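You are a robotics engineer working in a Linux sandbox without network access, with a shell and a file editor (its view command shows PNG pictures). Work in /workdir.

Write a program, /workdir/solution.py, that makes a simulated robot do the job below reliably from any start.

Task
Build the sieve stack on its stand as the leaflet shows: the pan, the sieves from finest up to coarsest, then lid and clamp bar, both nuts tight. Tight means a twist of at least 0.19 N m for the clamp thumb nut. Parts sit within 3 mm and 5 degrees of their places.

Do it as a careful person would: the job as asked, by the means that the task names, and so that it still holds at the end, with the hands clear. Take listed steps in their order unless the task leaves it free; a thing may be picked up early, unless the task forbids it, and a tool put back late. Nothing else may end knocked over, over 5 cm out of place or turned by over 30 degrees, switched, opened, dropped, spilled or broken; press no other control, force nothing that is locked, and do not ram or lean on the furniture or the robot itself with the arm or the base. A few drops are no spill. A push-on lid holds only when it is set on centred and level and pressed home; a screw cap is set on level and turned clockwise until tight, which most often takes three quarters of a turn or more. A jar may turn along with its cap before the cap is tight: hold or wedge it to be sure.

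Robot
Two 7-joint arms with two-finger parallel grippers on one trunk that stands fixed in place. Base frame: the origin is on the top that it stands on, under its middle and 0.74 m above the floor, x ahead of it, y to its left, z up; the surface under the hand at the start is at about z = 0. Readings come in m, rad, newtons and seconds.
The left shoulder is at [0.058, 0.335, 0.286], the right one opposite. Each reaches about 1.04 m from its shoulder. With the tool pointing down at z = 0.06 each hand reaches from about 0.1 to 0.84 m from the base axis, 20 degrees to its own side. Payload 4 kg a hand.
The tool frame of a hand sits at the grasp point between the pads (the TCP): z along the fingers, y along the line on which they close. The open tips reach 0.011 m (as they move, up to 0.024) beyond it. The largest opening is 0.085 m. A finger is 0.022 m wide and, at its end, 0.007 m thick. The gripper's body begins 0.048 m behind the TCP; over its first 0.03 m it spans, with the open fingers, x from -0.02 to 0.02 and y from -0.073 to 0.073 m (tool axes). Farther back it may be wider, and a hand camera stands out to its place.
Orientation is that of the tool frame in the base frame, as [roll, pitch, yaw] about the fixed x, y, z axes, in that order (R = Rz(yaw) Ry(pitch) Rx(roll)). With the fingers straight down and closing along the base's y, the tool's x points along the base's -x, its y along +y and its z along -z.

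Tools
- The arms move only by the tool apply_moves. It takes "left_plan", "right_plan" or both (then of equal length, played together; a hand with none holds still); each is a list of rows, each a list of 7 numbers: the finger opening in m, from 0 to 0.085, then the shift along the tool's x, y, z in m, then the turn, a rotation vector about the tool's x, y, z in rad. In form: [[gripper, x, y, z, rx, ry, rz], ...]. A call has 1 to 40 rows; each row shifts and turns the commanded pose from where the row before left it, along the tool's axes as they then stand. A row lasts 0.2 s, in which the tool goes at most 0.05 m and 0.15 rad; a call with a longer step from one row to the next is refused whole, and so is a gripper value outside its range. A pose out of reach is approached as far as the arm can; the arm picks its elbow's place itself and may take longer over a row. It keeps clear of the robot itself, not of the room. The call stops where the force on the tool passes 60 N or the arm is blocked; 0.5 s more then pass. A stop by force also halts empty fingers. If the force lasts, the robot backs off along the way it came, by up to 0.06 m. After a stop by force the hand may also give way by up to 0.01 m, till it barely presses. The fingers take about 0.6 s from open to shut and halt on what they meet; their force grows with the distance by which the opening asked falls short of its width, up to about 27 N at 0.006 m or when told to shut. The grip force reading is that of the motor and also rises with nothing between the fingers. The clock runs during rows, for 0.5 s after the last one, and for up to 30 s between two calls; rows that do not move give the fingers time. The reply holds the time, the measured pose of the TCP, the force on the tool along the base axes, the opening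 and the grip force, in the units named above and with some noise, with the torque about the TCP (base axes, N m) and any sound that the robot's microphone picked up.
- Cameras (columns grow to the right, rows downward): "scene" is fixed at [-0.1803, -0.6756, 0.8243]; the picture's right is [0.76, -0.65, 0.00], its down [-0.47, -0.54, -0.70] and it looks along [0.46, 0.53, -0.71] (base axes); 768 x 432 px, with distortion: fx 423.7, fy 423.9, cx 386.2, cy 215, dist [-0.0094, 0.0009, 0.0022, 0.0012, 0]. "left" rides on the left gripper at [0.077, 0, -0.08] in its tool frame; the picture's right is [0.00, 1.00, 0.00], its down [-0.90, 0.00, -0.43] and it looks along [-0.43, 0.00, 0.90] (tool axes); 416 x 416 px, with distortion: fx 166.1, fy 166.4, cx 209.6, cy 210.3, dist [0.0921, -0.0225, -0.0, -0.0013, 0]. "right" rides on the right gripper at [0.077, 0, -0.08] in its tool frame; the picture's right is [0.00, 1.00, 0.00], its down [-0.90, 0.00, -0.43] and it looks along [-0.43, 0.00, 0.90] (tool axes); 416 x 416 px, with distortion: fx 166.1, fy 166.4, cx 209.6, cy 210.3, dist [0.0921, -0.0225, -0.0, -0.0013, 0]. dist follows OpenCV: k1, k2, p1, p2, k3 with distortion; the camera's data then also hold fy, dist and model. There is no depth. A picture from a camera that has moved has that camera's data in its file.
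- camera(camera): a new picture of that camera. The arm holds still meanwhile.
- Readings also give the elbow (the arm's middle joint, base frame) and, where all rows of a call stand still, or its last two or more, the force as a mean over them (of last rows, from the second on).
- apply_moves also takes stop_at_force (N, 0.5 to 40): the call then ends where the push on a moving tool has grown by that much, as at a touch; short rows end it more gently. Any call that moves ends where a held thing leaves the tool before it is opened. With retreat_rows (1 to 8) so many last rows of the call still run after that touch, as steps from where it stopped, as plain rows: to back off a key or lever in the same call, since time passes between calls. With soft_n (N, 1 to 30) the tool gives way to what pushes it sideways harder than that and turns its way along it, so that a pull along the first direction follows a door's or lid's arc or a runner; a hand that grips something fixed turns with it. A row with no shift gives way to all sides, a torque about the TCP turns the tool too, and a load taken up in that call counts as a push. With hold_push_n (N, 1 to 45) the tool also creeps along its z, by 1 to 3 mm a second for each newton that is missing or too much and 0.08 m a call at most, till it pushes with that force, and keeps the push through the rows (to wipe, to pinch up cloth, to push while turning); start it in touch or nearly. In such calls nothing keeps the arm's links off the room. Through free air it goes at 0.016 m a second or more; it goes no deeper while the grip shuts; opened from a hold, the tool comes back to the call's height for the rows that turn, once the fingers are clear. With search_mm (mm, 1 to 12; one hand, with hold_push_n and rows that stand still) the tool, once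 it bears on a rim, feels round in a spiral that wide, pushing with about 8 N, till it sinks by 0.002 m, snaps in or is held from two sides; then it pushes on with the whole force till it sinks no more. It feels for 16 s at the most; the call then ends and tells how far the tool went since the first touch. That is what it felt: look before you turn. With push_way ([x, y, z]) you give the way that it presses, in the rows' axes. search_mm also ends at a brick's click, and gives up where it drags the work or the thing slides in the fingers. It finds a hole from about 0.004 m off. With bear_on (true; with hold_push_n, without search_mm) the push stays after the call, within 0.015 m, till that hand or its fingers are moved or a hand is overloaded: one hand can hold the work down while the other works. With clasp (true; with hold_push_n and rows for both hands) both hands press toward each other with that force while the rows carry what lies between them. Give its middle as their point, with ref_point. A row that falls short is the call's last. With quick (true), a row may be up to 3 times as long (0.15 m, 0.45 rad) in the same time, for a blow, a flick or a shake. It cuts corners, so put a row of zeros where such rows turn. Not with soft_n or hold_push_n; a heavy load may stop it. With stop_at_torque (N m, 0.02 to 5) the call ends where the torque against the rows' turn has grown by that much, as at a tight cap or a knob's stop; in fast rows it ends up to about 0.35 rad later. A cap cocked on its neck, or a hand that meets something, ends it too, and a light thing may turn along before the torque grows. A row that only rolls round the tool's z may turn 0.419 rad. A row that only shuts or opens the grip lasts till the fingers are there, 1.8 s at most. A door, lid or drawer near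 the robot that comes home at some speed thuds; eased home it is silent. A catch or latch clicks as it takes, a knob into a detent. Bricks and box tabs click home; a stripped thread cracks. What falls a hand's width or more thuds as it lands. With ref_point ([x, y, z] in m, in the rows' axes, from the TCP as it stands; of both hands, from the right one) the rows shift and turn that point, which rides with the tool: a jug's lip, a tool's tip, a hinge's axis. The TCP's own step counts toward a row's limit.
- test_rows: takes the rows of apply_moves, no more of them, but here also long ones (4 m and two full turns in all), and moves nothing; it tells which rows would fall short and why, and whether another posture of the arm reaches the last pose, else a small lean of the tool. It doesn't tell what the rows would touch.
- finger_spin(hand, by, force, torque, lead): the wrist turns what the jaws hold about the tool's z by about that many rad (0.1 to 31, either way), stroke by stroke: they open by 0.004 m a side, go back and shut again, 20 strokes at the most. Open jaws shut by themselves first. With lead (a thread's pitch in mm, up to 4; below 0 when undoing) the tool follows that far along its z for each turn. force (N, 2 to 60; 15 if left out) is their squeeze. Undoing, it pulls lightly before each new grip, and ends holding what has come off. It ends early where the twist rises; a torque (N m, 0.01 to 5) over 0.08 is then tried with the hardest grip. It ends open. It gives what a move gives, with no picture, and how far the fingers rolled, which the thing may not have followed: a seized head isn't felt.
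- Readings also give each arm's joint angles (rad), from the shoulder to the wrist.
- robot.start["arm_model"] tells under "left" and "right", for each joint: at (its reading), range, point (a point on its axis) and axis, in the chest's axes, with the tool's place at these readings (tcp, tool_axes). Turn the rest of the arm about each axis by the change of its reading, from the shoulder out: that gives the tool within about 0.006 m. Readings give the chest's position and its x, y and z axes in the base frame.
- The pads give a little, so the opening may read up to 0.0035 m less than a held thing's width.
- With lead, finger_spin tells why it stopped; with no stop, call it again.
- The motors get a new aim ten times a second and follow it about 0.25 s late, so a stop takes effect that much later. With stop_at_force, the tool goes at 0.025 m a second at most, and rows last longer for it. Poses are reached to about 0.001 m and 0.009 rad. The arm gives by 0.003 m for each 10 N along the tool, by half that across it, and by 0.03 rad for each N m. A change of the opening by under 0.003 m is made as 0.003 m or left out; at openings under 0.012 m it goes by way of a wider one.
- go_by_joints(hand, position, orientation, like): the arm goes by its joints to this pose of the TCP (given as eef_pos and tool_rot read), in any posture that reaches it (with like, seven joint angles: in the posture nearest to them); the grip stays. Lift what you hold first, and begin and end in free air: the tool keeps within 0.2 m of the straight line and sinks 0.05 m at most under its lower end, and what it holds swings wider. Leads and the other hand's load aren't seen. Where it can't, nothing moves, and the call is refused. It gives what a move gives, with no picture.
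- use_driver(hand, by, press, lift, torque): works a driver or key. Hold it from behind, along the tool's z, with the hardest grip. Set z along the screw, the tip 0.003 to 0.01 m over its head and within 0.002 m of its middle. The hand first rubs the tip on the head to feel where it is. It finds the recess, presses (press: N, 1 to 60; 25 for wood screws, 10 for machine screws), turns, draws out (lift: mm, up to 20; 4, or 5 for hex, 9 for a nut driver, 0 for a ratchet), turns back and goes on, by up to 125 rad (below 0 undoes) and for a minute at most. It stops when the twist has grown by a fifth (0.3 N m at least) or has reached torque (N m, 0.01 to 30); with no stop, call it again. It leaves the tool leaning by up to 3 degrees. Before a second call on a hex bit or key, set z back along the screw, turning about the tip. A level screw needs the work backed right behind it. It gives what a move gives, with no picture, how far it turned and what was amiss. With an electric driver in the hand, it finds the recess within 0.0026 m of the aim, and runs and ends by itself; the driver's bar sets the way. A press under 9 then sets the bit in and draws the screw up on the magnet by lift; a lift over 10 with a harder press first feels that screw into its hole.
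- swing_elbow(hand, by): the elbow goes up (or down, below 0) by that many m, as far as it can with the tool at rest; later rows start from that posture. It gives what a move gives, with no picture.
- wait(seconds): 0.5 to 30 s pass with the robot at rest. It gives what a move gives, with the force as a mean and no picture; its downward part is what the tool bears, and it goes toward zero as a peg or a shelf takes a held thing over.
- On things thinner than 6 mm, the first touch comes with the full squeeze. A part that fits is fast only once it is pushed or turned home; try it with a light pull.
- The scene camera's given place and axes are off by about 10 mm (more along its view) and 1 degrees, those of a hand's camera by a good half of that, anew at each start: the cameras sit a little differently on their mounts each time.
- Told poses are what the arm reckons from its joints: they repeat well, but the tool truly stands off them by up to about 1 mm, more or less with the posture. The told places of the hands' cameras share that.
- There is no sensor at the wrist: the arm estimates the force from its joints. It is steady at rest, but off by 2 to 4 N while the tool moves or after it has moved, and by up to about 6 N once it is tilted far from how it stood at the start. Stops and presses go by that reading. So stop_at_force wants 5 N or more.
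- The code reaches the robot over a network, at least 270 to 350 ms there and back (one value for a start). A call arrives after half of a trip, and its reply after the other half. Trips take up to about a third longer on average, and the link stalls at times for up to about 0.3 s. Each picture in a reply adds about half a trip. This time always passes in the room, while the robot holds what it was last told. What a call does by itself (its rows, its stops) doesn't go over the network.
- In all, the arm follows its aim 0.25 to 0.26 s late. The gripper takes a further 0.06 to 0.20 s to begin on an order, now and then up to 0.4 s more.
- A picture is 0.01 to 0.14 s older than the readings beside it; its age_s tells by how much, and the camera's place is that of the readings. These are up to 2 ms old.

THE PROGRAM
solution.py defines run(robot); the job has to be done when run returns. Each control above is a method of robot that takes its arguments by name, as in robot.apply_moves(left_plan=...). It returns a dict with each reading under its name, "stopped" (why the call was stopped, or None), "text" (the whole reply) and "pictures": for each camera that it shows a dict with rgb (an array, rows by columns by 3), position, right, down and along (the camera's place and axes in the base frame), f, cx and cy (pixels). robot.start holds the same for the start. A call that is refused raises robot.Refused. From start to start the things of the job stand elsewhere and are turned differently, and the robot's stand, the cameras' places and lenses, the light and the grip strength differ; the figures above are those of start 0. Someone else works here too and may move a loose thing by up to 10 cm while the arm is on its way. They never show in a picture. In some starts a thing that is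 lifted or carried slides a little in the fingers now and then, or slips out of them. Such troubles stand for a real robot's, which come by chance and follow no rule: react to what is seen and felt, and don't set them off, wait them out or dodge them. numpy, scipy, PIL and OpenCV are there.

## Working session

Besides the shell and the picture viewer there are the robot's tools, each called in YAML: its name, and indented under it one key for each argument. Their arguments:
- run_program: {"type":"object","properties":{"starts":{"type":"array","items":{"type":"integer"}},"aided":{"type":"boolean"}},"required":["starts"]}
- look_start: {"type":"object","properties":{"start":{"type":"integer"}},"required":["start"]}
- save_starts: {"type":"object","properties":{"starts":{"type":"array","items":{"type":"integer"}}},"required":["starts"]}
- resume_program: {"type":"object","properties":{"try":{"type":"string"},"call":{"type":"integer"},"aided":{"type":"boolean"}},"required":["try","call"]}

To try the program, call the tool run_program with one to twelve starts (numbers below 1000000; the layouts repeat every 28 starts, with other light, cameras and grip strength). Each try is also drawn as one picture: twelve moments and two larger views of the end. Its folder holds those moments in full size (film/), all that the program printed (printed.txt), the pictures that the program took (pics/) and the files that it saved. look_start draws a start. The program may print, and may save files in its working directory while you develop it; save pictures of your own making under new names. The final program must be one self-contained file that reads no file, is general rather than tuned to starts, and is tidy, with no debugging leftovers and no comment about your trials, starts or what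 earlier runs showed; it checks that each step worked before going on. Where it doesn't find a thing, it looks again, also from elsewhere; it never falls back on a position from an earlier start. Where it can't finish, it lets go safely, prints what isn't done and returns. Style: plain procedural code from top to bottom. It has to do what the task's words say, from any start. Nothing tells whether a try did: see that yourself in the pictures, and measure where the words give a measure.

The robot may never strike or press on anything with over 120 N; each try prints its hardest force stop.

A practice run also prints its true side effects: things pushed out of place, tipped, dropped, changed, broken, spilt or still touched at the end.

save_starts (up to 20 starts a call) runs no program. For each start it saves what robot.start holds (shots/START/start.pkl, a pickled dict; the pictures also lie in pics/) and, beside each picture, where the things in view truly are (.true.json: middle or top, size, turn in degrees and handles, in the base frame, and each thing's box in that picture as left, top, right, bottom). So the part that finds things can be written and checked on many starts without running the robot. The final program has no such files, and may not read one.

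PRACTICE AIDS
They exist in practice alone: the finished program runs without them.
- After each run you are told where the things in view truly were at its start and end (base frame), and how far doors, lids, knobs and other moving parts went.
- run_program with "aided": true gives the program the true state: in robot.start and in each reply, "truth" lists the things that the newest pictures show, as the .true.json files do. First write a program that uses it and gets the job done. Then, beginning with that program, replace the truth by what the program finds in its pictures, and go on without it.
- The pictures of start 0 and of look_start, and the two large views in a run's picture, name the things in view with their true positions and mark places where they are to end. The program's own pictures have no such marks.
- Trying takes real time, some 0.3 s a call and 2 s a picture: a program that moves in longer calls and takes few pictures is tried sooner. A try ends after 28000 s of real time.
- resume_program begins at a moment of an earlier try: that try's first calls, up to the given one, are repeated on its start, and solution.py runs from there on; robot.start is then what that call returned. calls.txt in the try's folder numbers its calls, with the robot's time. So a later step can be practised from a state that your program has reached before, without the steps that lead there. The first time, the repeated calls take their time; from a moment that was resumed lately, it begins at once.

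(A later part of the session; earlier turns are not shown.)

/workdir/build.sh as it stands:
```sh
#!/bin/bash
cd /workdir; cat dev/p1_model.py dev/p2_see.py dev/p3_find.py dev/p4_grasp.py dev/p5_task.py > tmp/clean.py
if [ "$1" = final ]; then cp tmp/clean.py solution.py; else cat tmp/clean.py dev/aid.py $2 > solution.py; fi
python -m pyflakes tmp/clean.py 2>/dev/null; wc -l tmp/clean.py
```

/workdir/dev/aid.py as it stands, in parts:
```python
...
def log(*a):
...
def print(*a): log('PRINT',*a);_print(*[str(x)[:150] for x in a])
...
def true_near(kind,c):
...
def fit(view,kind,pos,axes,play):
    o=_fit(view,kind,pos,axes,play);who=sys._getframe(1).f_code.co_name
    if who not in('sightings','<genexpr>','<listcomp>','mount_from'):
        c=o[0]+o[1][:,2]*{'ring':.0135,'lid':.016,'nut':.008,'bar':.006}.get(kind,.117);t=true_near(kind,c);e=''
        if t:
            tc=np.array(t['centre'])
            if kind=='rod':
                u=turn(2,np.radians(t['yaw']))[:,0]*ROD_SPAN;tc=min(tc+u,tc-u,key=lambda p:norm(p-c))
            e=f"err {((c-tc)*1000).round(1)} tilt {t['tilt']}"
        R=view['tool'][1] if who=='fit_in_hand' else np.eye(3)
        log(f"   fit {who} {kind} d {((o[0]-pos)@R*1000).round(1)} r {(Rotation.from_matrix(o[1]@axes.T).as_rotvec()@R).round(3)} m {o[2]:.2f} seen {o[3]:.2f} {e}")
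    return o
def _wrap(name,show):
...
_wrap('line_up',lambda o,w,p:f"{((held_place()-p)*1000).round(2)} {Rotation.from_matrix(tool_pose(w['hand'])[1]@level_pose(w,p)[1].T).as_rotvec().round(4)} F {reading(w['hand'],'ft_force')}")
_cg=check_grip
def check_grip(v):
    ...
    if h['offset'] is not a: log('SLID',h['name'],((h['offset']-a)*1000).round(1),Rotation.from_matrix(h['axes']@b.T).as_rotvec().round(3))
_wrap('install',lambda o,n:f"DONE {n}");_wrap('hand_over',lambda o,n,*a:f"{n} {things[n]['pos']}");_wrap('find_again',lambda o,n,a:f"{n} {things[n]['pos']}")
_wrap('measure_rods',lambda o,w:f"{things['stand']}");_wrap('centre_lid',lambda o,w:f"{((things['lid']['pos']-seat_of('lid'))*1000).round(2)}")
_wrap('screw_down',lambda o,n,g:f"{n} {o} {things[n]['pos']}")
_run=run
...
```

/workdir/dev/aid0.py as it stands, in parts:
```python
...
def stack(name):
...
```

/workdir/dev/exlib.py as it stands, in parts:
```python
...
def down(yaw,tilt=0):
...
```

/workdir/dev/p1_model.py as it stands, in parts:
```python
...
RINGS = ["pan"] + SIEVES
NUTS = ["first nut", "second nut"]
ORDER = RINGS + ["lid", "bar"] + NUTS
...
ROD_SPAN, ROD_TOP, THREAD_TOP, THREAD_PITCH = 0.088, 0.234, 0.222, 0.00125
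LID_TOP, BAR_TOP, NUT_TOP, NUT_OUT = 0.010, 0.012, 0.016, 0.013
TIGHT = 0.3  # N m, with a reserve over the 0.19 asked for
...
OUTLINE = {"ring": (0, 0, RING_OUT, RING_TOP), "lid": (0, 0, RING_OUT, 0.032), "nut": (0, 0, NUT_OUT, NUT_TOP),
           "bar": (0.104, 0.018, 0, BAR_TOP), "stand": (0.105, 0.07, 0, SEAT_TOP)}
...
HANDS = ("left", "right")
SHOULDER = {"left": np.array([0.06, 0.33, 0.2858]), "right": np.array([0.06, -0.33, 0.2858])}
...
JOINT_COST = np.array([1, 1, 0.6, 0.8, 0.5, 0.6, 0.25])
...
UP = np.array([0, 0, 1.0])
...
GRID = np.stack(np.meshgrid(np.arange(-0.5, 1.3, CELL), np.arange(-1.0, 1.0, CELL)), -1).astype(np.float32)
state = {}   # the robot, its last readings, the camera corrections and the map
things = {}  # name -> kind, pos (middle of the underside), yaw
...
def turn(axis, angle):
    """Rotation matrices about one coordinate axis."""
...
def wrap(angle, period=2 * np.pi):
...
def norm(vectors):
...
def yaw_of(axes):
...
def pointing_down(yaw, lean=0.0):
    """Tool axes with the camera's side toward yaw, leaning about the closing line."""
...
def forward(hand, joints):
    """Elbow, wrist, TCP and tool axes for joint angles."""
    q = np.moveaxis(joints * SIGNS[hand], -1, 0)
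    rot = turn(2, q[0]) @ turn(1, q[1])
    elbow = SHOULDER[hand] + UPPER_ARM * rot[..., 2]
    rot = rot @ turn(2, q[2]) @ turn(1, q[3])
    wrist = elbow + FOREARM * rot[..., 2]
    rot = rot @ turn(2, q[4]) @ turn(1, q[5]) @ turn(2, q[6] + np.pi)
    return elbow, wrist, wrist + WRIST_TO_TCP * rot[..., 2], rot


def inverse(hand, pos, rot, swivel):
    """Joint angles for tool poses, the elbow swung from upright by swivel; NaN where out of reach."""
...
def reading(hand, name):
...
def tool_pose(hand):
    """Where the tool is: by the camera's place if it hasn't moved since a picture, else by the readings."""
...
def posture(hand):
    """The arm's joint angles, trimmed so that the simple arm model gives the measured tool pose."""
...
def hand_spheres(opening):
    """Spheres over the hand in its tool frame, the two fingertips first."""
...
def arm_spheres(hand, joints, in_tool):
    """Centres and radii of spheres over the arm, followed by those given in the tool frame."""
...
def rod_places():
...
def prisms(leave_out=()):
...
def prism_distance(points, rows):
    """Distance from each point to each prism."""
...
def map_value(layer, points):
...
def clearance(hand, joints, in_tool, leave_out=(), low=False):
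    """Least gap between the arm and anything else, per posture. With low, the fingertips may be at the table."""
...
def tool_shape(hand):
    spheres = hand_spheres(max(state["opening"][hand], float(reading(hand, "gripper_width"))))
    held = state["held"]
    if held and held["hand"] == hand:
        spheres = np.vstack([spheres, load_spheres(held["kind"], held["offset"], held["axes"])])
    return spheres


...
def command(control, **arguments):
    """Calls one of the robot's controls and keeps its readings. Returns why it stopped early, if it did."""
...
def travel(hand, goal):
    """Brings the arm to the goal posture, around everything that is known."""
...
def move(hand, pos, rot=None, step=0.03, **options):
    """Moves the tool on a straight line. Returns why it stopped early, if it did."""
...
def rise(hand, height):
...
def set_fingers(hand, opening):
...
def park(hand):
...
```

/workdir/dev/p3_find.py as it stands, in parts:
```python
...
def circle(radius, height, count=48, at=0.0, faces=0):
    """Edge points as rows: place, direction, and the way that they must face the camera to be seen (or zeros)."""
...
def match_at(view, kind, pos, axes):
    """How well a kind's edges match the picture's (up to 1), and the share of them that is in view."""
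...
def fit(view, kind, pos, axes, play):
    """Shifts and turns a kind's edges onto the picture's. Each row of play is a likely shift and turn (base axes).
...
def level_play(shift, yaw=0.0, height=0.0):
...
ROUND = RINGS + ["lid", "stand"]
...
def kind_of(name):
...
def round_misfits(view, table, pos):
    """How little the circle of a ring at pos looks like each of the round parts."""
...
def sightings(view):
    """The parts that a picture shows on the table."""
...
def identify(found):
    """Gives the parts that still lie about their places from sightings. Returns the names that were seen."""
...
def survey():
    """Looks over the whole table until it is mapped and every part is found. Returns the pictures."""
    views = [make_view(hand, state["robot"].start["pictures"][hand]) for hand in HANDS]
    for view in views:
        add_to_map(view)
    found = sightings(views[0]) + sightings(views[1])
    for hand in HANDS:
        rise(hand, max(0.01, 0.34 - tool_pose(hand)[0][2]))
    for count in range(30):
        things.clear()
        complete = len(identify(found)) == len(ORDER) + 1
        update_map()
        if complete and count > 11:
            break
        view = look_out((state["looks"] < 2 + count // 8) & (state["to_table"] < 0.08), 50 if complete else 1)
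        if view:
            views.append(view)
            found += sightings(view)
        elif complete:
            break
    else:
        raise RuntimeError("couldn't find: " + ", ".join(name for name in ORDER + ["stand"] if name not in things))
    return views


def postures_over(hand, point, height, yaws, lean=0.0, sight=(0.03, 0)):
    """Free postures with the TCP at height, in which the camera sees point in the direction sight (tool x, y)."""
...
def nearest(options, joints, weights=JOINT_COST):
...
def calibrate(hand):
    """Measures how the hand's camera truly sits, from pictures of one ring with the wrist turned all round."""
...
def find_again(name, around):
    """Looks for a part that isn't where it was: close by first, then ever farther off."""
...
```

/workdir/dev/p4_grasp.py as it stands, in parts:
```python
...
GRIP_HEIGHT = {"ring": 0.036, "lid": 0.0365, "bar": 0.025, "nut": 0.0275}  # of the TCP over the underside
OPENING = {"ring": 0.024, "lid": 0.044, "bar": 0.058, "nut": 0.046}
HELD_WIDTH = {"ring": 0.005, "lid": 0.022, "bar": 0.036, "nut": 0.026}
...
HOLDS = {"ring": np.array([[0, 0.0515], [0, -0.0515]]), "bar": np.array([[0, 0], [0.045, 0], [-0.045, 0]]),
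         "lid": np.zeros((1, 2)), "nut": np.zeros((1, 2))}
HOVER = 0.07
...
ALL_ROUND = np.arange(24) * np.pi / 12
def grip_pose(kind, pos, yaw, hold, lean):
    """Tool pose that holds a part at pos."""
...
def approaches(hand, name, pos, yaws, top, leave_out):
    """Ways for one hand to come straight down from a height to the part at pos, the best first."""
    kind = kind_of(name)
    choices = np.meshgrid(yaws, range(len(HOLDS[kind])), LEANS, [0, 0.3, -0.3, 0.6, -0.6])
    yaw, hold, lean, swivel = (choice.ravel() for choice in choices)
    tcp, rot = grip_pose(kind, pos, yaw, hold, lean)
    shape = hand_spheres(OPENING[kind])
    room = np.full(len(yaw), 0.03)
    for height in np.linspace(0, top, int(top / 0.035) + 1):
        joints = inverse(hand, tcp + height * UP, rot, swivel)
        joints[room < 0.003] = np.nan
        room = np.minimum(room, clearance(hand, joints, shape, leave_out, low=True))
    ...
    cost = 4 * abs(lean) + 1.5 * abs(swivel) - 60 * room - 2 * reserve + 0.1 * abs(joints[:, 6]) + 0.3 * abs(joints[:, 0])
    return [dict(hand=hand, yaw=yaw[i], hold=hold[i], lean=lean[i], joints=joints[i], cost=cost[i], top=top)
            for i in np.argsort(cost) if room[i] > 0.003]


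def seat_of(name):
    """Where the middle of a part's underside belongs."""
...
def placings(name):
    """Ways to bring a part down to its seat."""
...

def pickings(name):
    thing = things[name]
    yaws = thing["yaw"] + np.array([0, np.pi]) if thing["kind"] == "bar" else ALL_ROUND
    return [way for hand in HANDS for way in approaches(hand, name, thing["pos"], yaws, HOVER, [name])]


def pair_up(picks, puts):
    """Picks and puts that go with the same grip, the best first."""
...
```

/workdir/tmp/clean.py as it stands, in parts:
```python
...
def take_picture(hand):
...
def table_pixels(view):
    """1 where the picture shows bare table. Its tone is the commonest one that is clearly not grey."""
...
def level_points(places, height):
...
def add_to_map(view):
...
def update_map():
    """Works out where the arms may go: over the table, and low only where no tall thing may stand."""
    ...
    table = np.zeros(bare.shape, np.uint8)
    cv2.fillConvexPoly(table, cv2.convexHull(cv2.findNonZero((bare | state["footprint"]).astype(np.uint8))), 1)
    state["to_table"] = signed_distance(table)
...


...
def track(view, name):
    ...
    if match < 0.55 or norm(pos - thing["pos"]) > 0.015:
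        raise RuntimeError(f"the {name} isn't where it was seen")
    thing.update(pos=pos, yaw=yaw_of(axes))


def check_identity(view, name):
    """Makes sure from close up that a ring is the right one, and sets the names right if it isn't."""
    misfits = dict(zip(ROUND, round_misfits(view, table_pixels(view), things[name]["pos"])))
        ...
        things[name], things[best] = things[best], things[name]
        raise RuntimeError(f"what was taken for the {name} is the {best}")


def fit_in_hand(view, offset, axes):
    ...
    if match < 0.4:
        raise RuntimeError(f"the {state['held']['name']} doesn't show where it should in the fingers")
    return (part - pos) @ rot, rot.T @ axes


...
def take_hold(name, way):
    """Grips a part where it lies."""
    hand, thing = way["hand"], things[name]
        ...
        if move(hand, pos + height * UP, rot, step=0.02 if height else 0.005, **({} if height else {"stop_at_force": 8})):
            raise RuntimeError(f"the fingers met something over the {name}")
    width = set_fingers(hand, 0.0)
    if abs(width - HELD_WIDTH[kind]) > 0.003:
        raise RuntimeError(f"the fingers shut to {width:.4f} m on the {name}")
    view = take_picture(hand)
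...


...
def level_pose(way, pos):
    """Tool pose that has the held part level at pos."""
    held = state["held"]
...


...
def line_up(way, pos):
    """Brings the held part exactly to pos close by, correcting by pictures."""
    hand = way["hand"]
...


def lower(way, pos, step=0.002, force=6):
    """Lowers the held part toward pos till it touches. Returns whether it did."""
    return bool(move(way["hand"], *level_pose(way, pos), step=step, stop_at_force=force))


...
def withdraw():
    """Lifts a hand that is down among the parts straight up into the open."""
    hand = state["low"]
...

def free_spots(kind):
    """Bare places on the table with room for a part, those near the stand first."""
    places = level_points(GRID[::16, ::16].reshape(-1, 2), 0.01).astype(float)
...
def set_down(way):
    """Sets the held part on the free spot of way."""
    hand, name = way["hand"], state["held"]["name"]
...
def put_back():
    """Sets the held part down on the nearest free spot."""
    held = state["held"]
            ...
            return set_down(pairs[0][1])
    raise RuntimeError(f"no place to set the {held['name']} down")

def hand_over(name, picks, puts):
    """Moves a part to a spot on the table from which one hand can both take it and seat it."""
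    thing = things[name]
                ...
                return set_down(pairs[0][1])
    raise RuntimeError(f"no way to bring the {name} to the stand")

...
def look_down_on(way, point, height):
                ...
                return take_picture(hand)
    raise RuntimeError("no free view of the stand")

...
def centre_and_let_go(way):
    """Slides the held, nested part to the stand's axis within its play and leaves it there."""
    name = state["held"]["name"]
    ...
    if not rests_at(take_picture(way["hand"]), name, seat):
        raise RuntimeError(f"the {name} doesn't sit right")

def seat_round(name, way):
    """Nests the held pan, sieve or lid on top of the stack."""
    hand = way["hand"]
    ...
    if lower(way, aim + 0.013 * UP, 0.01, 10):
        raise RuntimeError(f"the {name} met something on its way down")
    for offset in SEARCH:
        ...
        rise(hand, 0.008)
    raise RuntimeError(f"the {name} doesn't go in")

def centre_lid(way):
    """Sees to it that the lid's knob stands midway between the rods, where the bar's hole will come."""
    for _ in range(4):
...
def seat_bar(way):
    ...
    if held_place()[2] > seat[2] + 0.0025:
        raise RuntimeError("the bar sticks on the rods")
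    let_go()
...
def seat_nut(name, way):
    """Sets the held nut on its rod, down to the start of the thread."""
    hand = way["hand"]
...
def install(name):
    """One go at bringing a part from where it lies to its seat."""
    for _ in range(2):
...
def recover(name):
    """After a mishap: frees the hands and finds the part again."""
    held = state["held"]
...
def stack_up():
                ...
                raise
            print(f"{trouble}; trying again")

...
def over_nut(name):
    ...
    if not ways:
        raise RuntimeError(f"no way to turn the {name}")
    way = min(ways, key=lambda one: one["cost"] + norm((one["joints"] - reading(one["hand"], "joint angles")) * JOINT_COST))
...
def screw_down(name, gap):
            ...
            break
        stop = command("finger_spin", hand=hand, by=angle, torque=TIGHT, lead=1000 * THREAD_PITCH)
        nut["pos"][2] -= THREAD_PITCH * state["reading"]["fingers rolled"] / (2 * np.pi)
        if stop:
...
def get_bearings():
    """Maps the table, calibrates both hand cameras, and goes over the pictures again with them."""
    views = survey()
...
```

```bash
cd /workdir && cat > dev/p5_task.py <<'EOF'


# ------------------------------------------------------------------ taking a part

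ASKEW = np.diag([0.004, 0.004, 0.004, 0.06, 0.06, 0.02])  # the play of a part that may lie tilted


def track(view, name):
    """Corrects the place of a part from a close picture. Returns its tilt, and raises if it isn't there."""
    thing = things[name]
    level = level_play(0.005, 0.04 * (thing["kind"] == "bar"))
    for play in (ASKEW,) if thing["pos"][2] else (level, ASKEW):
        pos, axes, match, _ = fit(view, thing["kind"], thing["pos"], turn(2, thing["yaw"]), play)
        if match > (0.55 if play is level else 0.62) and norm(pos - thing["pos"]) < 0.015:
            thing.update(pos=pos, yaw=yaw_of(axes))
            return axes @ turn(2, -thing["yaw"])
    raise RuntimeError(f"the {name} isn't where it was seen")


def check_identity(view, name):
    """Makes sure from close up that a ring is the right one, and sets the names right if it isn't."""
    misfits = dict(zip(ROUND, round_misfits(view, table_pixels(view), things[name]["pos"])))
    best = min((other for other in RINGS[len(state["placed"]):] if other in things), key=misfits.get)
    if misfits[name] > misfits[best] + 0.3:
        things[name], things[best] = things[best], things[name]
        raise RuntimeError(f"what was taken for the {name} is the {best}")


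def follow_grip(view):
    """Follows the held part if it has slid in the fingers. Returns whether it shows there."""
    held, (pos, rot) = state["held"], view["tool"]
    kind, across = held["kind"], np.cross(rot[:, 1], UP)
    part, axes = pos + rot @ held["offset"], rot @ held["axes"]
    arm = part - pos - 0.017 * rot[:, 2]
    loose = 0.3 if kind == "nut" else 1
    play = np.array([[0, 0, 0.003, 0, 0, 0], [*(0.001 * loose * across), 0, 0, 0]]
                    + [[*np.cross(spin, arm), *spin] for spin in (0.04 * loose * rot[:, 1], 0.01 * across)])
    best = match_at(view, kind, part, axes)[0]
    for gain in (1, 3):
        new_part, new_axes, match, _ = fit(view, kind, part, axes, gain * play)
        if match > best + 0.08:
            held.update(offset=(new_part - pos) @ rot, axes=rot.T @ new_axes)
            best = match
        if best > 0.65:
            break
    return best > 0.45


def check_grip(view):
    if not follow_grip(view):
        raise RuntimeError(f"the {state['held']['name']} doesn't show where it should in the fingers")


def come_over(way, kind):
    """Brings an empty hand to the top of its way down, open for a kind of part."""
    hand = way["hand"]
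    park(HANDS[hand == "left"])
    set_fingers(hand, OPENING[kind])
    travel(hand, way["joints"])
    state["low"] = hand


def take_hold(name, way):
    """Grips a part where it lies."""
    hand, thing = way["hand"], things[name]
    kind, yaw = thing["kind"], way["yaw"] - thing["yaw"]
    come_over(way, kind)
    for height in (0.028, 0):
        view = take_picture(hand)
        tilt = track(view, name)
        if kind == "ring" and height and not on_stand(thing["pos"]):
            check_identity(view, name)
        pos, rot = grip_pose(kind, np.zeros(3), thing["yaw"] + yaw, way["hold"], way["lean"])
        pos, rot = thing["pos"] + tilt @ pos, tilt @ rot
        if not height:
            move(hand, pos + 0.026 * tilt[:, 2], rot)
        if move(hand, pos + height * tilt[:, 2], rot, step=0.005, stop_at_force=8):
            raise RuntimeError(f"the fingers met something over the {name}")
    width = set_fingers(hand, 0.0)
    if abs(width - HELD_WIDTH[kind]) > 0.003:
        raise RuntimeError(f"the fingers shut to {width:.4f} m on the {name}")
    view = take_picture(hand)
    pos, rot = view["tool"]
    centred = thing["pos"] + rot[:, 1] * (HOLDS[kind][way["hold"]][1] - (thing["pos"] - pos) @ rot[:, 1])
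    along_pads = np.cross(rot[:, 1], tilt[:, 2])
    part, axes, _, _ = fit(view, kind, centred, tilt @ turn(2, yaw_of(tilt.T @ rot)), [[*(0.001 * along_pads), 0, 0, 0]])
    state["held"] = dict(way, name=name, kind=kind, width=width, offset=(part - pos) @ rot, axes=rot.T @ axes)
    del things[name]
    check_grip(view)


def pick_up(name, way):
    """Grips a part and lifts it to the top of its way, or less where the trunk is close."""
    take_hold(name, way)
    hand = way["hand"]
    pos, rot = tool_pose(hand)
    heights = np.linspace(0.03, way["top"], 9)
    joints = inverse(hand, pos + heights[:, None] * UP, rot, way["swivel"])
    room = clearance(hand, joints, tool_shape(hand), ORDER + ["rods", "stand"], low=True)
    free = np.logical_and.accumulate(room >= min(room[0], 0.015) - 0.002)
    rise(hand, way["top"] if on_stand(pos) else heights[free][-1])
    state["low"] = None


# ------------------------------------------------------------------ putting it down

def level_pose(way, pos):
    """Tool pose that has the held part level at pos."""
    held = state["held"]
    rot = pointing_down(way["yaw"], way["lean"])
    rot = Rotation.align_vectors([UP], [rot @ held["axes"][:, 2]])[0].as_matrix() @ rot
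    if held["kind"] == "bar":
        rot = turn(2, wrap(way["yaw"] - yaw_of(rot @ held["axes"]), np.pi)) @ rot
    return pos - rot @ held["offset"], rot


def held_place():
    pos, rot = tool_pose(state["held"]["hand"])
    return pos + rot @ state["held"]["offset"]


def carry(way):
    """Brings the held part to the top of its way down."""
    travel(way["hand"], way["joints"])
    state["low"] = way["hand"]


def line_up(way, pos):
    """Brings the held part exactly to pos close by, correcting by pictures."""
    hand = way["hand"]
    for last in (False, False, False, True):
        check_grip(take_picture(hand))
        tcp, rot = level_pose(way, pos)
        askew = Rotation.from_matrix(tool_pose(hand)[1] @ rot.T).magnitude()
        if last or (norm((held_place() - pos) * [1, 1, 0.3]) < 0.0005 and askew < 0.007):
            return
        move(hand, tcp, rot, step=0.01)


def lower(way, pos, step=0.002, force=6):
    """Lowers the held part toward pos till it touches. Returns whether it did."""
    return bool(move(way["hand"], *level_pose(way, pos), step=step, stop_at_force=force))


def touch_down(way, pos, force=6):
    """Lowers the held part till it bears on something above pos. Returns the height at which it does."""
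    if not lower(way, pos, force=force):
        raise RuntimeError(f"the {state['held']['name']} found nothing to rest on")
    check_grip(take_picture(way["hand"]))
    return held_place()[2]


def let_go():
    held, pos = state["held"], held_place()
    things[held["name"]] = dict(kind=held["kind"], pos=pos, yaw=yaw_of(tool_pose(held["hand"])[1] @ held["axes"]))
    state["held"] = None
    set_fingers(held["hand"], OPENING[held["kind"]])


def withdraw():
    """Lifts a hand that is down among the parts straight up into the open."""
    hand = state["low"]
    if hand:
        pos = tool_pose(hand)[0]
        rise(hand, max((0.3 if on_stand(pos) else 0.11) - pos[2], 0.01))
        state["low"] = None


def free_spots(kind):
    """Bare places on the table with room for a part, those near the stand first."""
    places = level_points(GRID[::16, ::16].reshape(-1, 2), 0.01).astype(float)
    room = np.minimum(prism_distance(places, prisms()).min(1),
                      np.minimum(map_value(state["to_tall"], places), -map_value(state["to_table"], places) - 0.03))
    places = places[room > sum(OUTLINE[kind][:3:2]) + 0.025] * [1, 1, 0]
    return places[np.argsort(norm(places - things["stand"]["pos"]))]


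def resting_ways(hand, name, spot):
    return [dict(way, spot=spot) for way in approaches(hand, name, spot, ALL_ROUND, HOVER, [name])]


def set_down(way):
    """Sets the held part on the free spot of way."""
    name = state["held"]["name"]
    carry(way)
    follow_grip(take_picture(way["hand"]))
    if not lower(way, way["spot"] + 0.03 * UP, 0.005, 10):
        lower(way, way["spot"] - 0.008 * UP, 0.003)
    let_go()
    things[name]["pos"][2] = 0
    withdraw()


def put_back():
    """Sets the held part down on the nearest free spot."""
    held = state["held"]
    spots = free_spots(held["kind"])
    for spot in spots[np.argsort(norm(spots - held_place()))][:60]:
        pairs = pair_up([held], resting_ways(held["hand"], held["name"], spot))
        if pairs:
            return set_down(pairs[0][1])
    raise RuntimeError(f"no place to set the {held['name']} down")


def hand_over(name, picks, puts):
    """Moves a part to a spot on the table from which one hand can both take it and seat it."""
    thing = things[name]
    for spot in free_spots(thing["kind"])[:60]:
        pairs = pair_up(picks, [way for hand in {pick["hand"] for pick in picks} for way in resting_ways(hand, name, spot)])
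        if pairs:
            things[name] = dict(thing, pos=spot, yaw=pairs[0][1]["yaw"])
            onward = pair_up(pickings(name), puts)
            things[name] = thing
            if onward:
                pick_up(name, pairs[0][0])
                return set_down(pairs[0][1])
    raise RuntimeError(f"no way to bring the {name} to the stand")


# ------------------------------------------------------------------ measuring the stand

def look_down_on(way, point, height):
    """A picture of point from straight above, with the arm standing much as it does in way."""
    hand = way["hand"]
    park(HANDS[hand == "left"])
    for yaws, lean in (([way["yaw"]], 0), (ALL_ROUND, 0), (ALL_ROUND, way["lean"])):
        for sight, higher in ((0.03, 0), (0.03, 0.03), (-0.12, 0)):
            options = postures_over(hand, point, height + higher, yaws, lean, (sight, 0))
            if len(options):
                travel(hand, nearest(options, way["joints"]))
                return take_picture(hand)
    raise RuntimeError("no free view of the stand")


def move_stand(pos, yaw):
    """Notes that the stand has come to stand elsewhere, with all that is on it."""
    things["stand"].update(pos=pos * [1, 1, 0], yaw=yaw)
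    for name in state["placed"]:
        things[name].update(pos=np.r_[seat_of(name)[:2], things[name]["pos"][2]], yaw=yaw)


def search_stand(view):
    """Looks all over a picture for the stand, which isn't where it was; raises to have the step begun anew."""
    name = (["stand"] + [name for name in state["placed"] if name in ROUND])[-1]
    kind, yaws = "lid" if name == "lid" else "ring", things["stand"]["yaw"] + np.arange(-3, 4) * 0.25
    steps = level_points(np.stack(np.meshgrid(*[np.arange(-4, 5) * 0.03] * 2), -1).reshape(-1, 2), 0)
    rims = sorted((fit(view, kind, things[name]["pos"] + step, np.eye(3), level_play(0.012)) for step in steps),
                  key=lambda result: -result[2])
    pos, axes, match, _ = max((fit(view, "stand", rim[0] * [1, 1, 0], turn(2, yaw), level_play(0.003, 0.1))
                               for rim in rims[:8] for yaw in yaws), key=lambda result: result[2])
    if match > 0.3:
        move_stand(pos, yaw_of(axes))
    raise RuntimeError("the stand isn't where it was seen")


def find_top(way):
    """Measures the uppermost part on the stand, nuts aside. Returns it, and how far it was from where it was thought."""
    top = things[(["stand"] + [name for name in state["placed"] if name not in NUTS])[-1]]
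    view = look_down_on(way, top["pos"], 0.295)
    play = level_play(0.003, 0.03) if top["kind"] in ("stand", "bar") else level_play(0.002)
    pos, axes, match, _ = fit(view, top["kind"], top["pos"], turn(2, top["yaw"]), play)
    shift = norm(pos - top["pos"])
    if match < 0.42 or shift > 0.012:
        search_stand(view)
    if shift > 0.003:
        move_stand(pos, yaw_of(axes) if top["kind"] == "bar" else things["stand"]["yaw"])
    top.update(pos=pos, yaw=yaw_of(axes))
    return top, shift


def find_rod(way, rod, play):
    """The place of a rod near rod, measured on its tip; None if that doesn't show."""
    pos, _, match, _ = fit(look_down_on(way, rod + ROD_TOP * UP, 0.285), "rod", rod, np.eye(3), level_play(play))
    return pos if match > 0.5 and norm(pos - rod) < 3 * play else None


def measure_stand(way):
    """Measures the top of the stack and both rods with the hand that is to work there."""
    find_top(way)
    for _ in range(2):
        first, second = (find_rod(way, rod, 0.002) for rod in rod_places())
        if first is not None and second is not None and abs(norm(first - second) - 2 * ROD_SPAN) < 0.002:
            return things["stand"].update(pos=(first + second) / 2, yaw=np.arctan2(*(first - second)[1::-1]))
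    search_stand(look_down_on(way, things["stand"]["pos"], 0.33))


def check_seat(hand, name, seat):
    """Makes sure by a picture that a part which has been let go lies level and at its seat."""
    thing = things[name]
    play = level_play(0.0015, height=0.001) if name in NUTS else np.diag([0.002, 0.002, 0.002, 0.03, 0.03, 0.005])
    pos, axes, match, _ = fit(take_picture(hand), thing["kind"], seat, turn(2, thing["yaw"]), play)
    if match < 0.5 or norm((pos - seat) * [1, 1, 0.7]) > (0.004 if name in NUTS else 0.003) or axes[2, 2] < np.cos(0.04):
        raise RuntimeError(f"the {name} doesn't sit right")
    thing["pos"] = np.r_[pos[:2], seat[2]]


# ------------------------------------------------------------------ building the stack

# Where to try next, in steps from the aim, when a part doesn't go in.
SEARCH = np.vstack([np.zeros(3), np.zeros(3), circle(1, 0, 6)[:, :3], circle(1.8, 0, 8)[:, :3]])


def centre_and_let_go(way):
    """Slides the held, nested part to the stand's axis within its play and leaves it there."""
    name = state["held"]["name"]
    line_up(way, np.r_[seat_of(name)[:2], held_place()[2] + 0.0005])
    let_go()
    check_seat(way["hand"], name, seat_of(name))


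def seat_round(name, way):
    """Nests the held pan, sieve or lid on top of the stack."""
    hand = way["hand"]
    top, shift = find_top(way)
    if shift > 0.002:
        measure_stand(way)
    seat = seat_of(name)
    aim = seat + (top["pos"] - seat) * [0.6, 0.6, 0]
    carry(way)
    check_grip(take_picture(hand))
    move(hand, *level_pose(way, aim + way["top"] * UP))
    if lower(way, aim + 0.013 * UP, 0.01, 10):
        raise RuntimeError(f"the {name} met something on its way down")
    for offset in SEARCH:
        line_up(way, aim + 0.0015 * offset + 0.013 * UP)
        if touch_down(way, aim + 0.0015 * offset - 0.008 * UP) < seat[2] + 0.0025:
            return centre_and_let_go(way)
        rise(hand, 0.008)
    raise RuntimeError(f"the {name} doesn't go in")


def centre_lid(way):
    """Sees to it that the lid's knob stands midway between the rods, where the bar's hole will come."""
    for last in (False, False, False, True):
        measure_stand(way)
        if last or norm(things["lid"]["pos"] - seat_of("lid")) < 0.0007:
            return
        grip = min(placings("lid"), key=lambda one: 9 * (one["hand"] != way["hand"]) + one["cost"]
                   + abs(wrap(one["yaw"] - way["yaw"])))
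        state["placed"].remove("lid")
        take_hold("lid", grip)
        centre_and_let_go(grip)
        state["placed"].append("lid")
        withdraw()


def thread_on(way, aim, step, depth):
    """Lowers the held part over the rods' tips by depth at least, feeling about in steps where it sits up on them."""
    hand, above = way["hand"], (ROD_TOP + 0.005) * UP
    carry(way)
    check_grip(take_picture(hand))
    move(hand, *level_pose(way, aim + above))
    for offset in SEARCH:
        line_up(way, aim + step * offset + above)
        lower(way, aim + step * offset + (ROD_TOP - depth - 0.002) * UP)
        check_grip(take_picture(hand))
        if held_place()[2] < ROD_TOP - depth:
            return
        move(hand, *level_pose(way, held_place() * [1, 1, 0] + above), step=0.005)
    raise RuntimeError(f"the {state['held']['name']} doesn't go over the rods")


def seat_bar(way):
    """Threads the held bar on both rods and the knob, and lays it on the lid."""
    seat = seat_of("bar")
    way = dict(way, yaw=way["yaw"] + wrap(things["stand"]["yaw"] - way["yaw"], np.pi))
    thread_on(way, (seat + things["lid"]["pos"]) * [0.5, 0.5, 0], 0.0008, 0.012)
    if touch_down(way, np.r_[held_place()[:2], seat[2] - 0.008], 9) > seat[2] + 0.003:
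        raise RuntimeError("the bar sticks on the rods")
    let_go()
    check_seat(way["hand"], "bar", seat)


def seat_nut(name, way):
    """Sets the held nut on its rod, down to the start of the thread."""
    bar, _ = find_top(way)
    holes = [(bar["pos"] + turn(2, bar["yaw"]) @ [side * ROD_SPAN, 0, 0]) * [1, 1, 0] for side in (1, -1)]
    hole = nearest(holes, seat_of(name), [1, 1, 0])
    tip = find_rod(way, hole, 0.0005)
    rod = hole if tip is None else tip
    thread_on(way, rod, 0.001, 0.005)
    if touch_down(way, np.r_[held_place()[:2], THREAD_TOP - 0.008]) > THREAD_TOP + 0.004:
        raise RuntimeError(f"the {name} sticks on its rod")
    let_go()
    check_seat(way["hand"], name, rod + THREAD_TOP * UP)


def install(name):
    """One go at bringing a part from where it lies to its seat."""
    for _ in range(2):
        picks, puts = pickings(name), placings(name)
        pairs = pair_up(picks, puts)
        if pairs:
            break
        hand_over(name, picks, puts)
    else:
        raise RuntimeError(f"no way to bring the {name} to the stand")
    pick, put = pairs[0]
    if name not in NUTS and not on_stand(things[name]["pos"]):
        (centre_lid if name == "bar" else measure_stand)(put)
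    pick_up(name, pick)
    if name == "bar":
        seat_bar(put)
    elif name in NUTS:
        seat_nut(name, put)
    else:
        seat_round(name, put)
    state["placed"].append(name)
    withdraw()


def lies_on_stack(name):
    """Looks from close up whether a lost part lies on the stack, and notes its place if so."""
    things.pop(name, None)
    kind, seat, yaw = kind_of(name), seat_of(name), things["stand"]["yaw"]
    for way in placings(name)[:1]:
        come_over(way, kind)
        move(way["hand"], *grip_pose(kind, seat + 0.045 * UP, way["yaw"], way["hold"], way["lean"]), stop_at_force=8)
        pos, _, match, _ = fit(take_picture(way["hand"]), kind, seat + 0.003 * UP, turn(2, yaw), ASKEW)
        withdraw()
        if match > 0.62 and pos[2] > seat[2] - 0.005:
            things[name] = dict(kind=kind, pos=pos, yaw=yaw)
    return name in things


def free_hands(kind):
    """After a mishap: puts down what is still held, and lifts the hand clear."""
    held = state["held"]
    if held and reading(held["hand"], "gripper_width") < 0.4 * held["width"]:
        state.update(held=None, low=held["hand"])
    if state["low"] and not state["held"]:
        set_fingers(state["low"], OPENING[kind])
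    withdraw()
    if state["held"]:
        put_back()


def recover(name, try_stack):
    """After a mishap: frees the hands and finds the part again."""
    around = held_place() if state["held"] else things.get(name, things["stand"])["pos"]
    free_hands(kind_of(name))
    around = things[name]["pos"] if name in things else around
    if not (try_stack and on_stand(around) and lies_on_stack(name)):
        find_again(name, around)


def stack_up():
    mishaps = 0
    while len(state["placed"]) < len(ORDER):
        name = ORDER[len(state["placed"])]
        try:
            if mishaps:
                recover(name, try_stack=mishaps % 3 != 0)
            install(name)
            mishaps = 0
        except RuntimeError as trouble:
            mishaps += 1
            if mishaps > 9:
                raise
            print(f"{trouble}; trying again")


# ------------------------------------------------------------------ clamping

def over_nut(name):
    """Brings an open hand upright over a nut that sits on its rod. Returns the hand and its axes."""
    nut = things[name]
    ways = [way for hand in HANDS for way in approaches(hand, name, nut["pos"], ALL_ROUND, 0.045, state["placed"] + ["rods"])
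            if way["lean"] == 0 and abs(way["joints"][6]) < 0.6]
    if not ways:
        raise RuntimeError(f"no way to turn the {name}")
    way = min(ways, key=lambda one: one["cost"] + norm((one["joints"] - reading(one["hand"], "joint angles")) * JOINT_COST))
    view = look_down_on(way, nut["pos"] + NUT_TOP * UP, 0.295)
    pos, _, match, _ = fit(view, "nut", nut["pos"], np.eye(3), level_play(0.002))
    if match < 0.45 or norm(pos - nut["pos"]) > 0.006:
        search_stand(look_down_on(way, things["stand"]["pos"], 0.33))
    nut["pos"] = pos
    come_over(way, "nut")
    return way["hand"], pointing_down(way["yaw"])


def screw_down(name, gap=None):
    """Turns a nut down till it is gap above its seat, or with no gap till it is tight. Returns the angle turned."""
    nut, (hand, rot) = things[name], over_nut(name)
    seat, turned = seat_of(name)[2], 0.0
    for _ in range(10):
        angle = 12.0 if gap is None else min(2 * np.pi * (nut["pos"][2] - seat - gap) / THREAD_PITCH, 12.0)
        if angle < 1:
            break
        grip = nut["pos"] + (GRIP_HEIGHT["nut"] + 0.0015) * UP
        if move(hand, grip, rot, step=0.01, stop_at_force=10):
            raise RuntimeError(f"the fingers met something over the {name}")
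        take_picture(hand)
        move(hand, grip, rot)
        stop = command("finger_spin", hand=hand, by=angle, torque=TIGHT, lead=1000 * THREAD_PITCH)
        turned += state["reading"]["fingers rolled"]
        nut["pos"][2] = max(nut["pos"][2] - THREAD_PITCH * state["reading"]["fingers rolled"] / (2 * np.pi), seat - 0.002)
        seen, _, match, _ = fit(take_picture(hand), "nut", nut["pos"], np.eye(3), level_play(0.0003, height=0.003))
        if match > 0.5 and seen[2] > nut["pos"][2] + 0.003:
            nut["pos"][2] = seen[2]
        if stop and "torque" in stop and nut["pos"][2] < seat + 0.003:
            break
    else:
        raise RuntimeError(f"the {name} doesn't run down its rod")
    withdraw()
    return turned


def clamp():
    """Runs one nut down to the bar, so that the other can't lever it up, then tightens them by turns till neither gives."""
    still = 0
    for count in range(14):
        try:
            free_hands("nut")
            screw_down(NUTS[0], gap=-0.001) if things[NUTS[0]]["pos"][2] > seat_of(NUTS[0])[2] else None
            still = still + 1 if screw_down(NUTS[1 - count % 2]) < 1 else 1
            if still == 2:
                return
        except RuntimeError as trouble:
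            still = 0
            print(f"{trouble}; trying again")
    raise RuntimeError("the nuts don't get tight")


# ------------------------------------------------------------------ the job

def begin(robot):
    things.clear()
    state.update(robot=robot, reading=robot.start, held=None, low=None, placed=[], pictured={}, table_tone={},
                 mount={}, mounts={hand: [] for hand in HANDS},
                 opening={hand: 0.085 for hand in HANDS}, correction={hand: np.zeros(6) for hand in HANDS})
    for layer, kind in (("bare", bool), ("footprint", bool), ("looks", int)):
        state[layer] = np.zeros(GRID.shape[:2], kind)
    for hand in HANDS:
        centres, radii = arm_spheres(hand, posture(hand), hand_spheres(0.085))
        for centre, radius in zip([SHOULDER[hand], *centres], [0.06, *radii]):
            state["footprint"] |= norm(GRID - centre[:2].astype(np.float32)) < radius


def get_bearings():
    """Maps the table, calibrates both hand cameras, and goes over the pictures again with them."""
    views = survey()
    for hand in HANDS:
        calibrate(hand)
    state["bare"][:] = False
    for view in views:
        add_to_map(view)
    identify([one for view in views for one in sightings(view)])
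    update_map()


def run(robot):
    begin(robot)
    try:
        get_bearings()
        stack_up()
        clamp()
        print("The stack is built and both nuts are tight.")
    except RuntimeError as trouble:
        print(f"Stopped: {trouble}. Not done: {', '.join(ORDER[len(state['placed']):] + ['tightening the nuts'])}.")
    try:
        free_hands(kind_of(ORDER[min(len(state["placed"]), len(ORDER) - 1)]))
        for hand in HANDS:
            park(hand)
    except RuntimeError as trouble:
        print(f"The arms stay where they are: {trouble}.")
EOF
python - <<'EOF'
p='dev/p4_grasp.py';s=open(p).read()
s=s.replace('''lean=lean[i], joints=joints[i], cost=cost[i], top=top)
            for i in''','''lean=lean[i], swivel=swivel[i], joints=joints[i], cost=cost[i],
                 top=top) for i in''')
s=s.replace('''def pickings(name):
    thing = things[name]
''','''def on_stand(pos):
    """Whether a point lies over the stand's plate."""
    return (abs((pos - things["stand"]["pos"]) @ turn(2, things["stand"]["yaw"]))[:2] < OUTLINE["stand"][:2]).all()


def pickings(name):
    """Ways to come down to a part where it lies."""
    thing = things[name]
    if on_stand(thing["pos"]):
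        return placings(name)
''')
open(p,'w').write(s)
EOF
```

```text
(no output)
```

```bash
cd /workdir && python - <<'EOF'
p='dev/p5_task.py';s=open(p).read()
a=s.index('def track(');b=s.index('def check_identity(')
s=s[:a]+'''def track(view, name):
    """Corrects the place of a part from a close picture. Returns its tilt, and raises if it isn't there."""
    thing = things[name]
    guess = thing["kind"], thing["pos"], turn(2, thing["yaw"])
    pos, axes, match, _ = fit(view, *guess, level_play(0.005, 0.04 * (thing["kind"] == "bar")))
    if match < 0.7 and (tilted := fit(view, *guess, ASKEW))[2] > max(match + 0.15, 0.62):
        pos, axes, match, _ = tilted
    if match < 0.55 or norm(pos - thing["pos"]) > 0.015:
        raise RuntimeError(f"the {name} isn't where it was seen")
    thing.update(pos=pos, yaw=yaw_of(axes))
    return axes @ turn(2, -thing["yaw"])


'''+s[b:]
s=s.replace('''    things["stand"].update(pos=pos * [1, 1, 0], yaw=yaw)
    for name in state["placed"]:''','''    yaw = things["stand"]["yaw"] + wrap(yaw - things["stand"]["yaw"], np.pi)
    things["stand"].update(pos=pos * [1, 1, 0], yaw=yaw)
    for name in state["placed"]:''')
a=s.index('def screw_down(');b=s.index('# ------------------------------------------------------------------ the job')
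s=s[:a]+'''def screw_down(name, height=0.0):
    """Turns a nut till it is tight or has come down to height. Returns the angle by which it turned."""
    nut, (hand, rot) = things[name], over_nut(name)
    seat, turned = seat_of(name)[2], 0.0
    for _ in range(10):
        angle = min(2 * np.pi * (nut["pos"][2] - height) / THREAD_PITCH, 12.0)
        if angle < 1:
            break
        grip = nut["pos"] + (GRIP_HEIGHT["nut"] + 0.0015) * UP
        if move(hand, grip, rot, step=0.01, stop_at_force=10):
            raise RuntimeError(f"the fingers met something over the {name}")
        take_picture(hand)
        move(hand, grip, rot)
        stop = command("finger_spin", hand=hand, by=angle, torque=TIGHT, lead=1000 * THREAD_PITCH)
        rolled = state["reading"]["fingers rolled"]
        turned += rolled
        nut["pos"][2] = max(nut["pos"][2] - THREAD_PITCH * rolled / (2 * np.pi), seat - 0.003)
        seen, _, match, _ = fit(take_picture(hand), "nut", nut["pos"], np.eye(3), level_play(0.0003, height=0.003))
        if match > 0.5 and seen[2] > nut["pos"][2] + 0.003:  # the nut hasn't followed the fingers
            nut["pos"][2] = seen[2]
        if stop and "torque" in stop and nut["pos"][2] < seat + 0.003:
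            break
    else:
        raise RuntimeError(f"the {name} doesn't run down its rod")
    withdraw()
    return turned


def clamp():
    """Runs one nut down first, so that the other can't lever the bar up, then tightens both by turns till they hold."""
    first, second = NUTS
    snug, tight = seat_of(first)[2] - 0.0015, []
    for _ in range(12):
        try:
            free_hands("nut")
            if things[first]["pos"][2] > snug + 0.003:
                screw_down(first, snug)
            name = first if second in tight else second
            tight = tight + [name] if screw_down(name) < 1 else [name]
            if len(tight) == 2:
                return
        except RuntimeError as trouble:
            print(f"{trouble}; trying again")
    raise RuntimeError("the nuts don't get tight")


'''+s[b:]
open(p,'w').write(s)
p='dev/p4_grasp.py';s=open(p).read()
s=s.replace('''    return (abs((pos - things["stand"]["pos"]) @ turn(2, things["stand"]["yaw"]))[:2] < OUTLINE["stand"][:2]).all()''',
'''    return prism_distance(pos * [1, 1, 0], prisms(ORDER))[0] < 0.008''')
open(p,'w').write(s)
p='dev/p3_find.py';s=open(p).read()
s=s.replace('''    found = sightings(views[0]) + sightings(views[1])
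''','''    found = sightings(views[0]) + sightings(views[1])
    update_map()
''')
open(p,'w').write(s)
p='dev/aid.py';s=open(p).read()
s=s.replace("'<listcomp>','mount_from')","'<listcomp>','mount_from','search_stand','follow_grip')")
a=s.index('_cg=check_grip');b=s.index("_wrap('install'")
s=s[:a]+'''_cg=follow_grip
def follow_grip(v):
    h=state['held'];a,b=h['offset'],h['axes'];pos,R=v['tool'];m0=match_at(v,h['kind'],pos+R@a,R@b)[0];o=_cg(v)
    c=pos+R@(h['offset']+h['axes'][:,2]*{'ring':.013,'lid':.016,'nut':.008,'bar':.006}[h['kind']]);t=true_near(h['kind'],c)
    e=f"err {((c-t['centre'])*1000).round(1)} tilt {t['tilt']}" if t else ''
    if h['offset'] is not a: log('SLID',h['name'],((h['offset']-a)*1000).round(1),Rotation.from_matrix(h['axes']@b.T).as_rotvec().round(3),f"m {m0:.2f} {match_at(v,h['kind'],pos+R@h['offset'],R@h['axes'])[0]:.2f}",e)
    else: log(f'   grip m {m0:.2f}',e)
    return o
'''+s[b:]
s=s.replace("_wrap('measure_rods',lambda o,w:f\"{things['stand']}\")","_wrap('measure_stand',lambda o,w:f\"{w['hand']} {things['stand']['pos']} {things['stand']['yaw']:.4f}\");_wrap('lies_on_stack',lambda o,n:f'{n} {o}');_wrap('search_stand',lambda *a:'');_wrap('grow_route',lambda o,*a:len(o));_wrap('put_back',lambda o:'')")
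s=s.replace("lambda o,n,g:f\"{n} {o}","lambda o,n,g=0:f\"{n} {o}")
open(p,'w').write(s)
EOF
./build.sh dev; python -c "import solution" && rm -f log.txt views.pkl
du -sh runs; df -h /workdir | tail -1
```

```text
1552 tmp/clean.py
1.2G	runs
/dev/vda        252G  2.7G   79G   4% /
```

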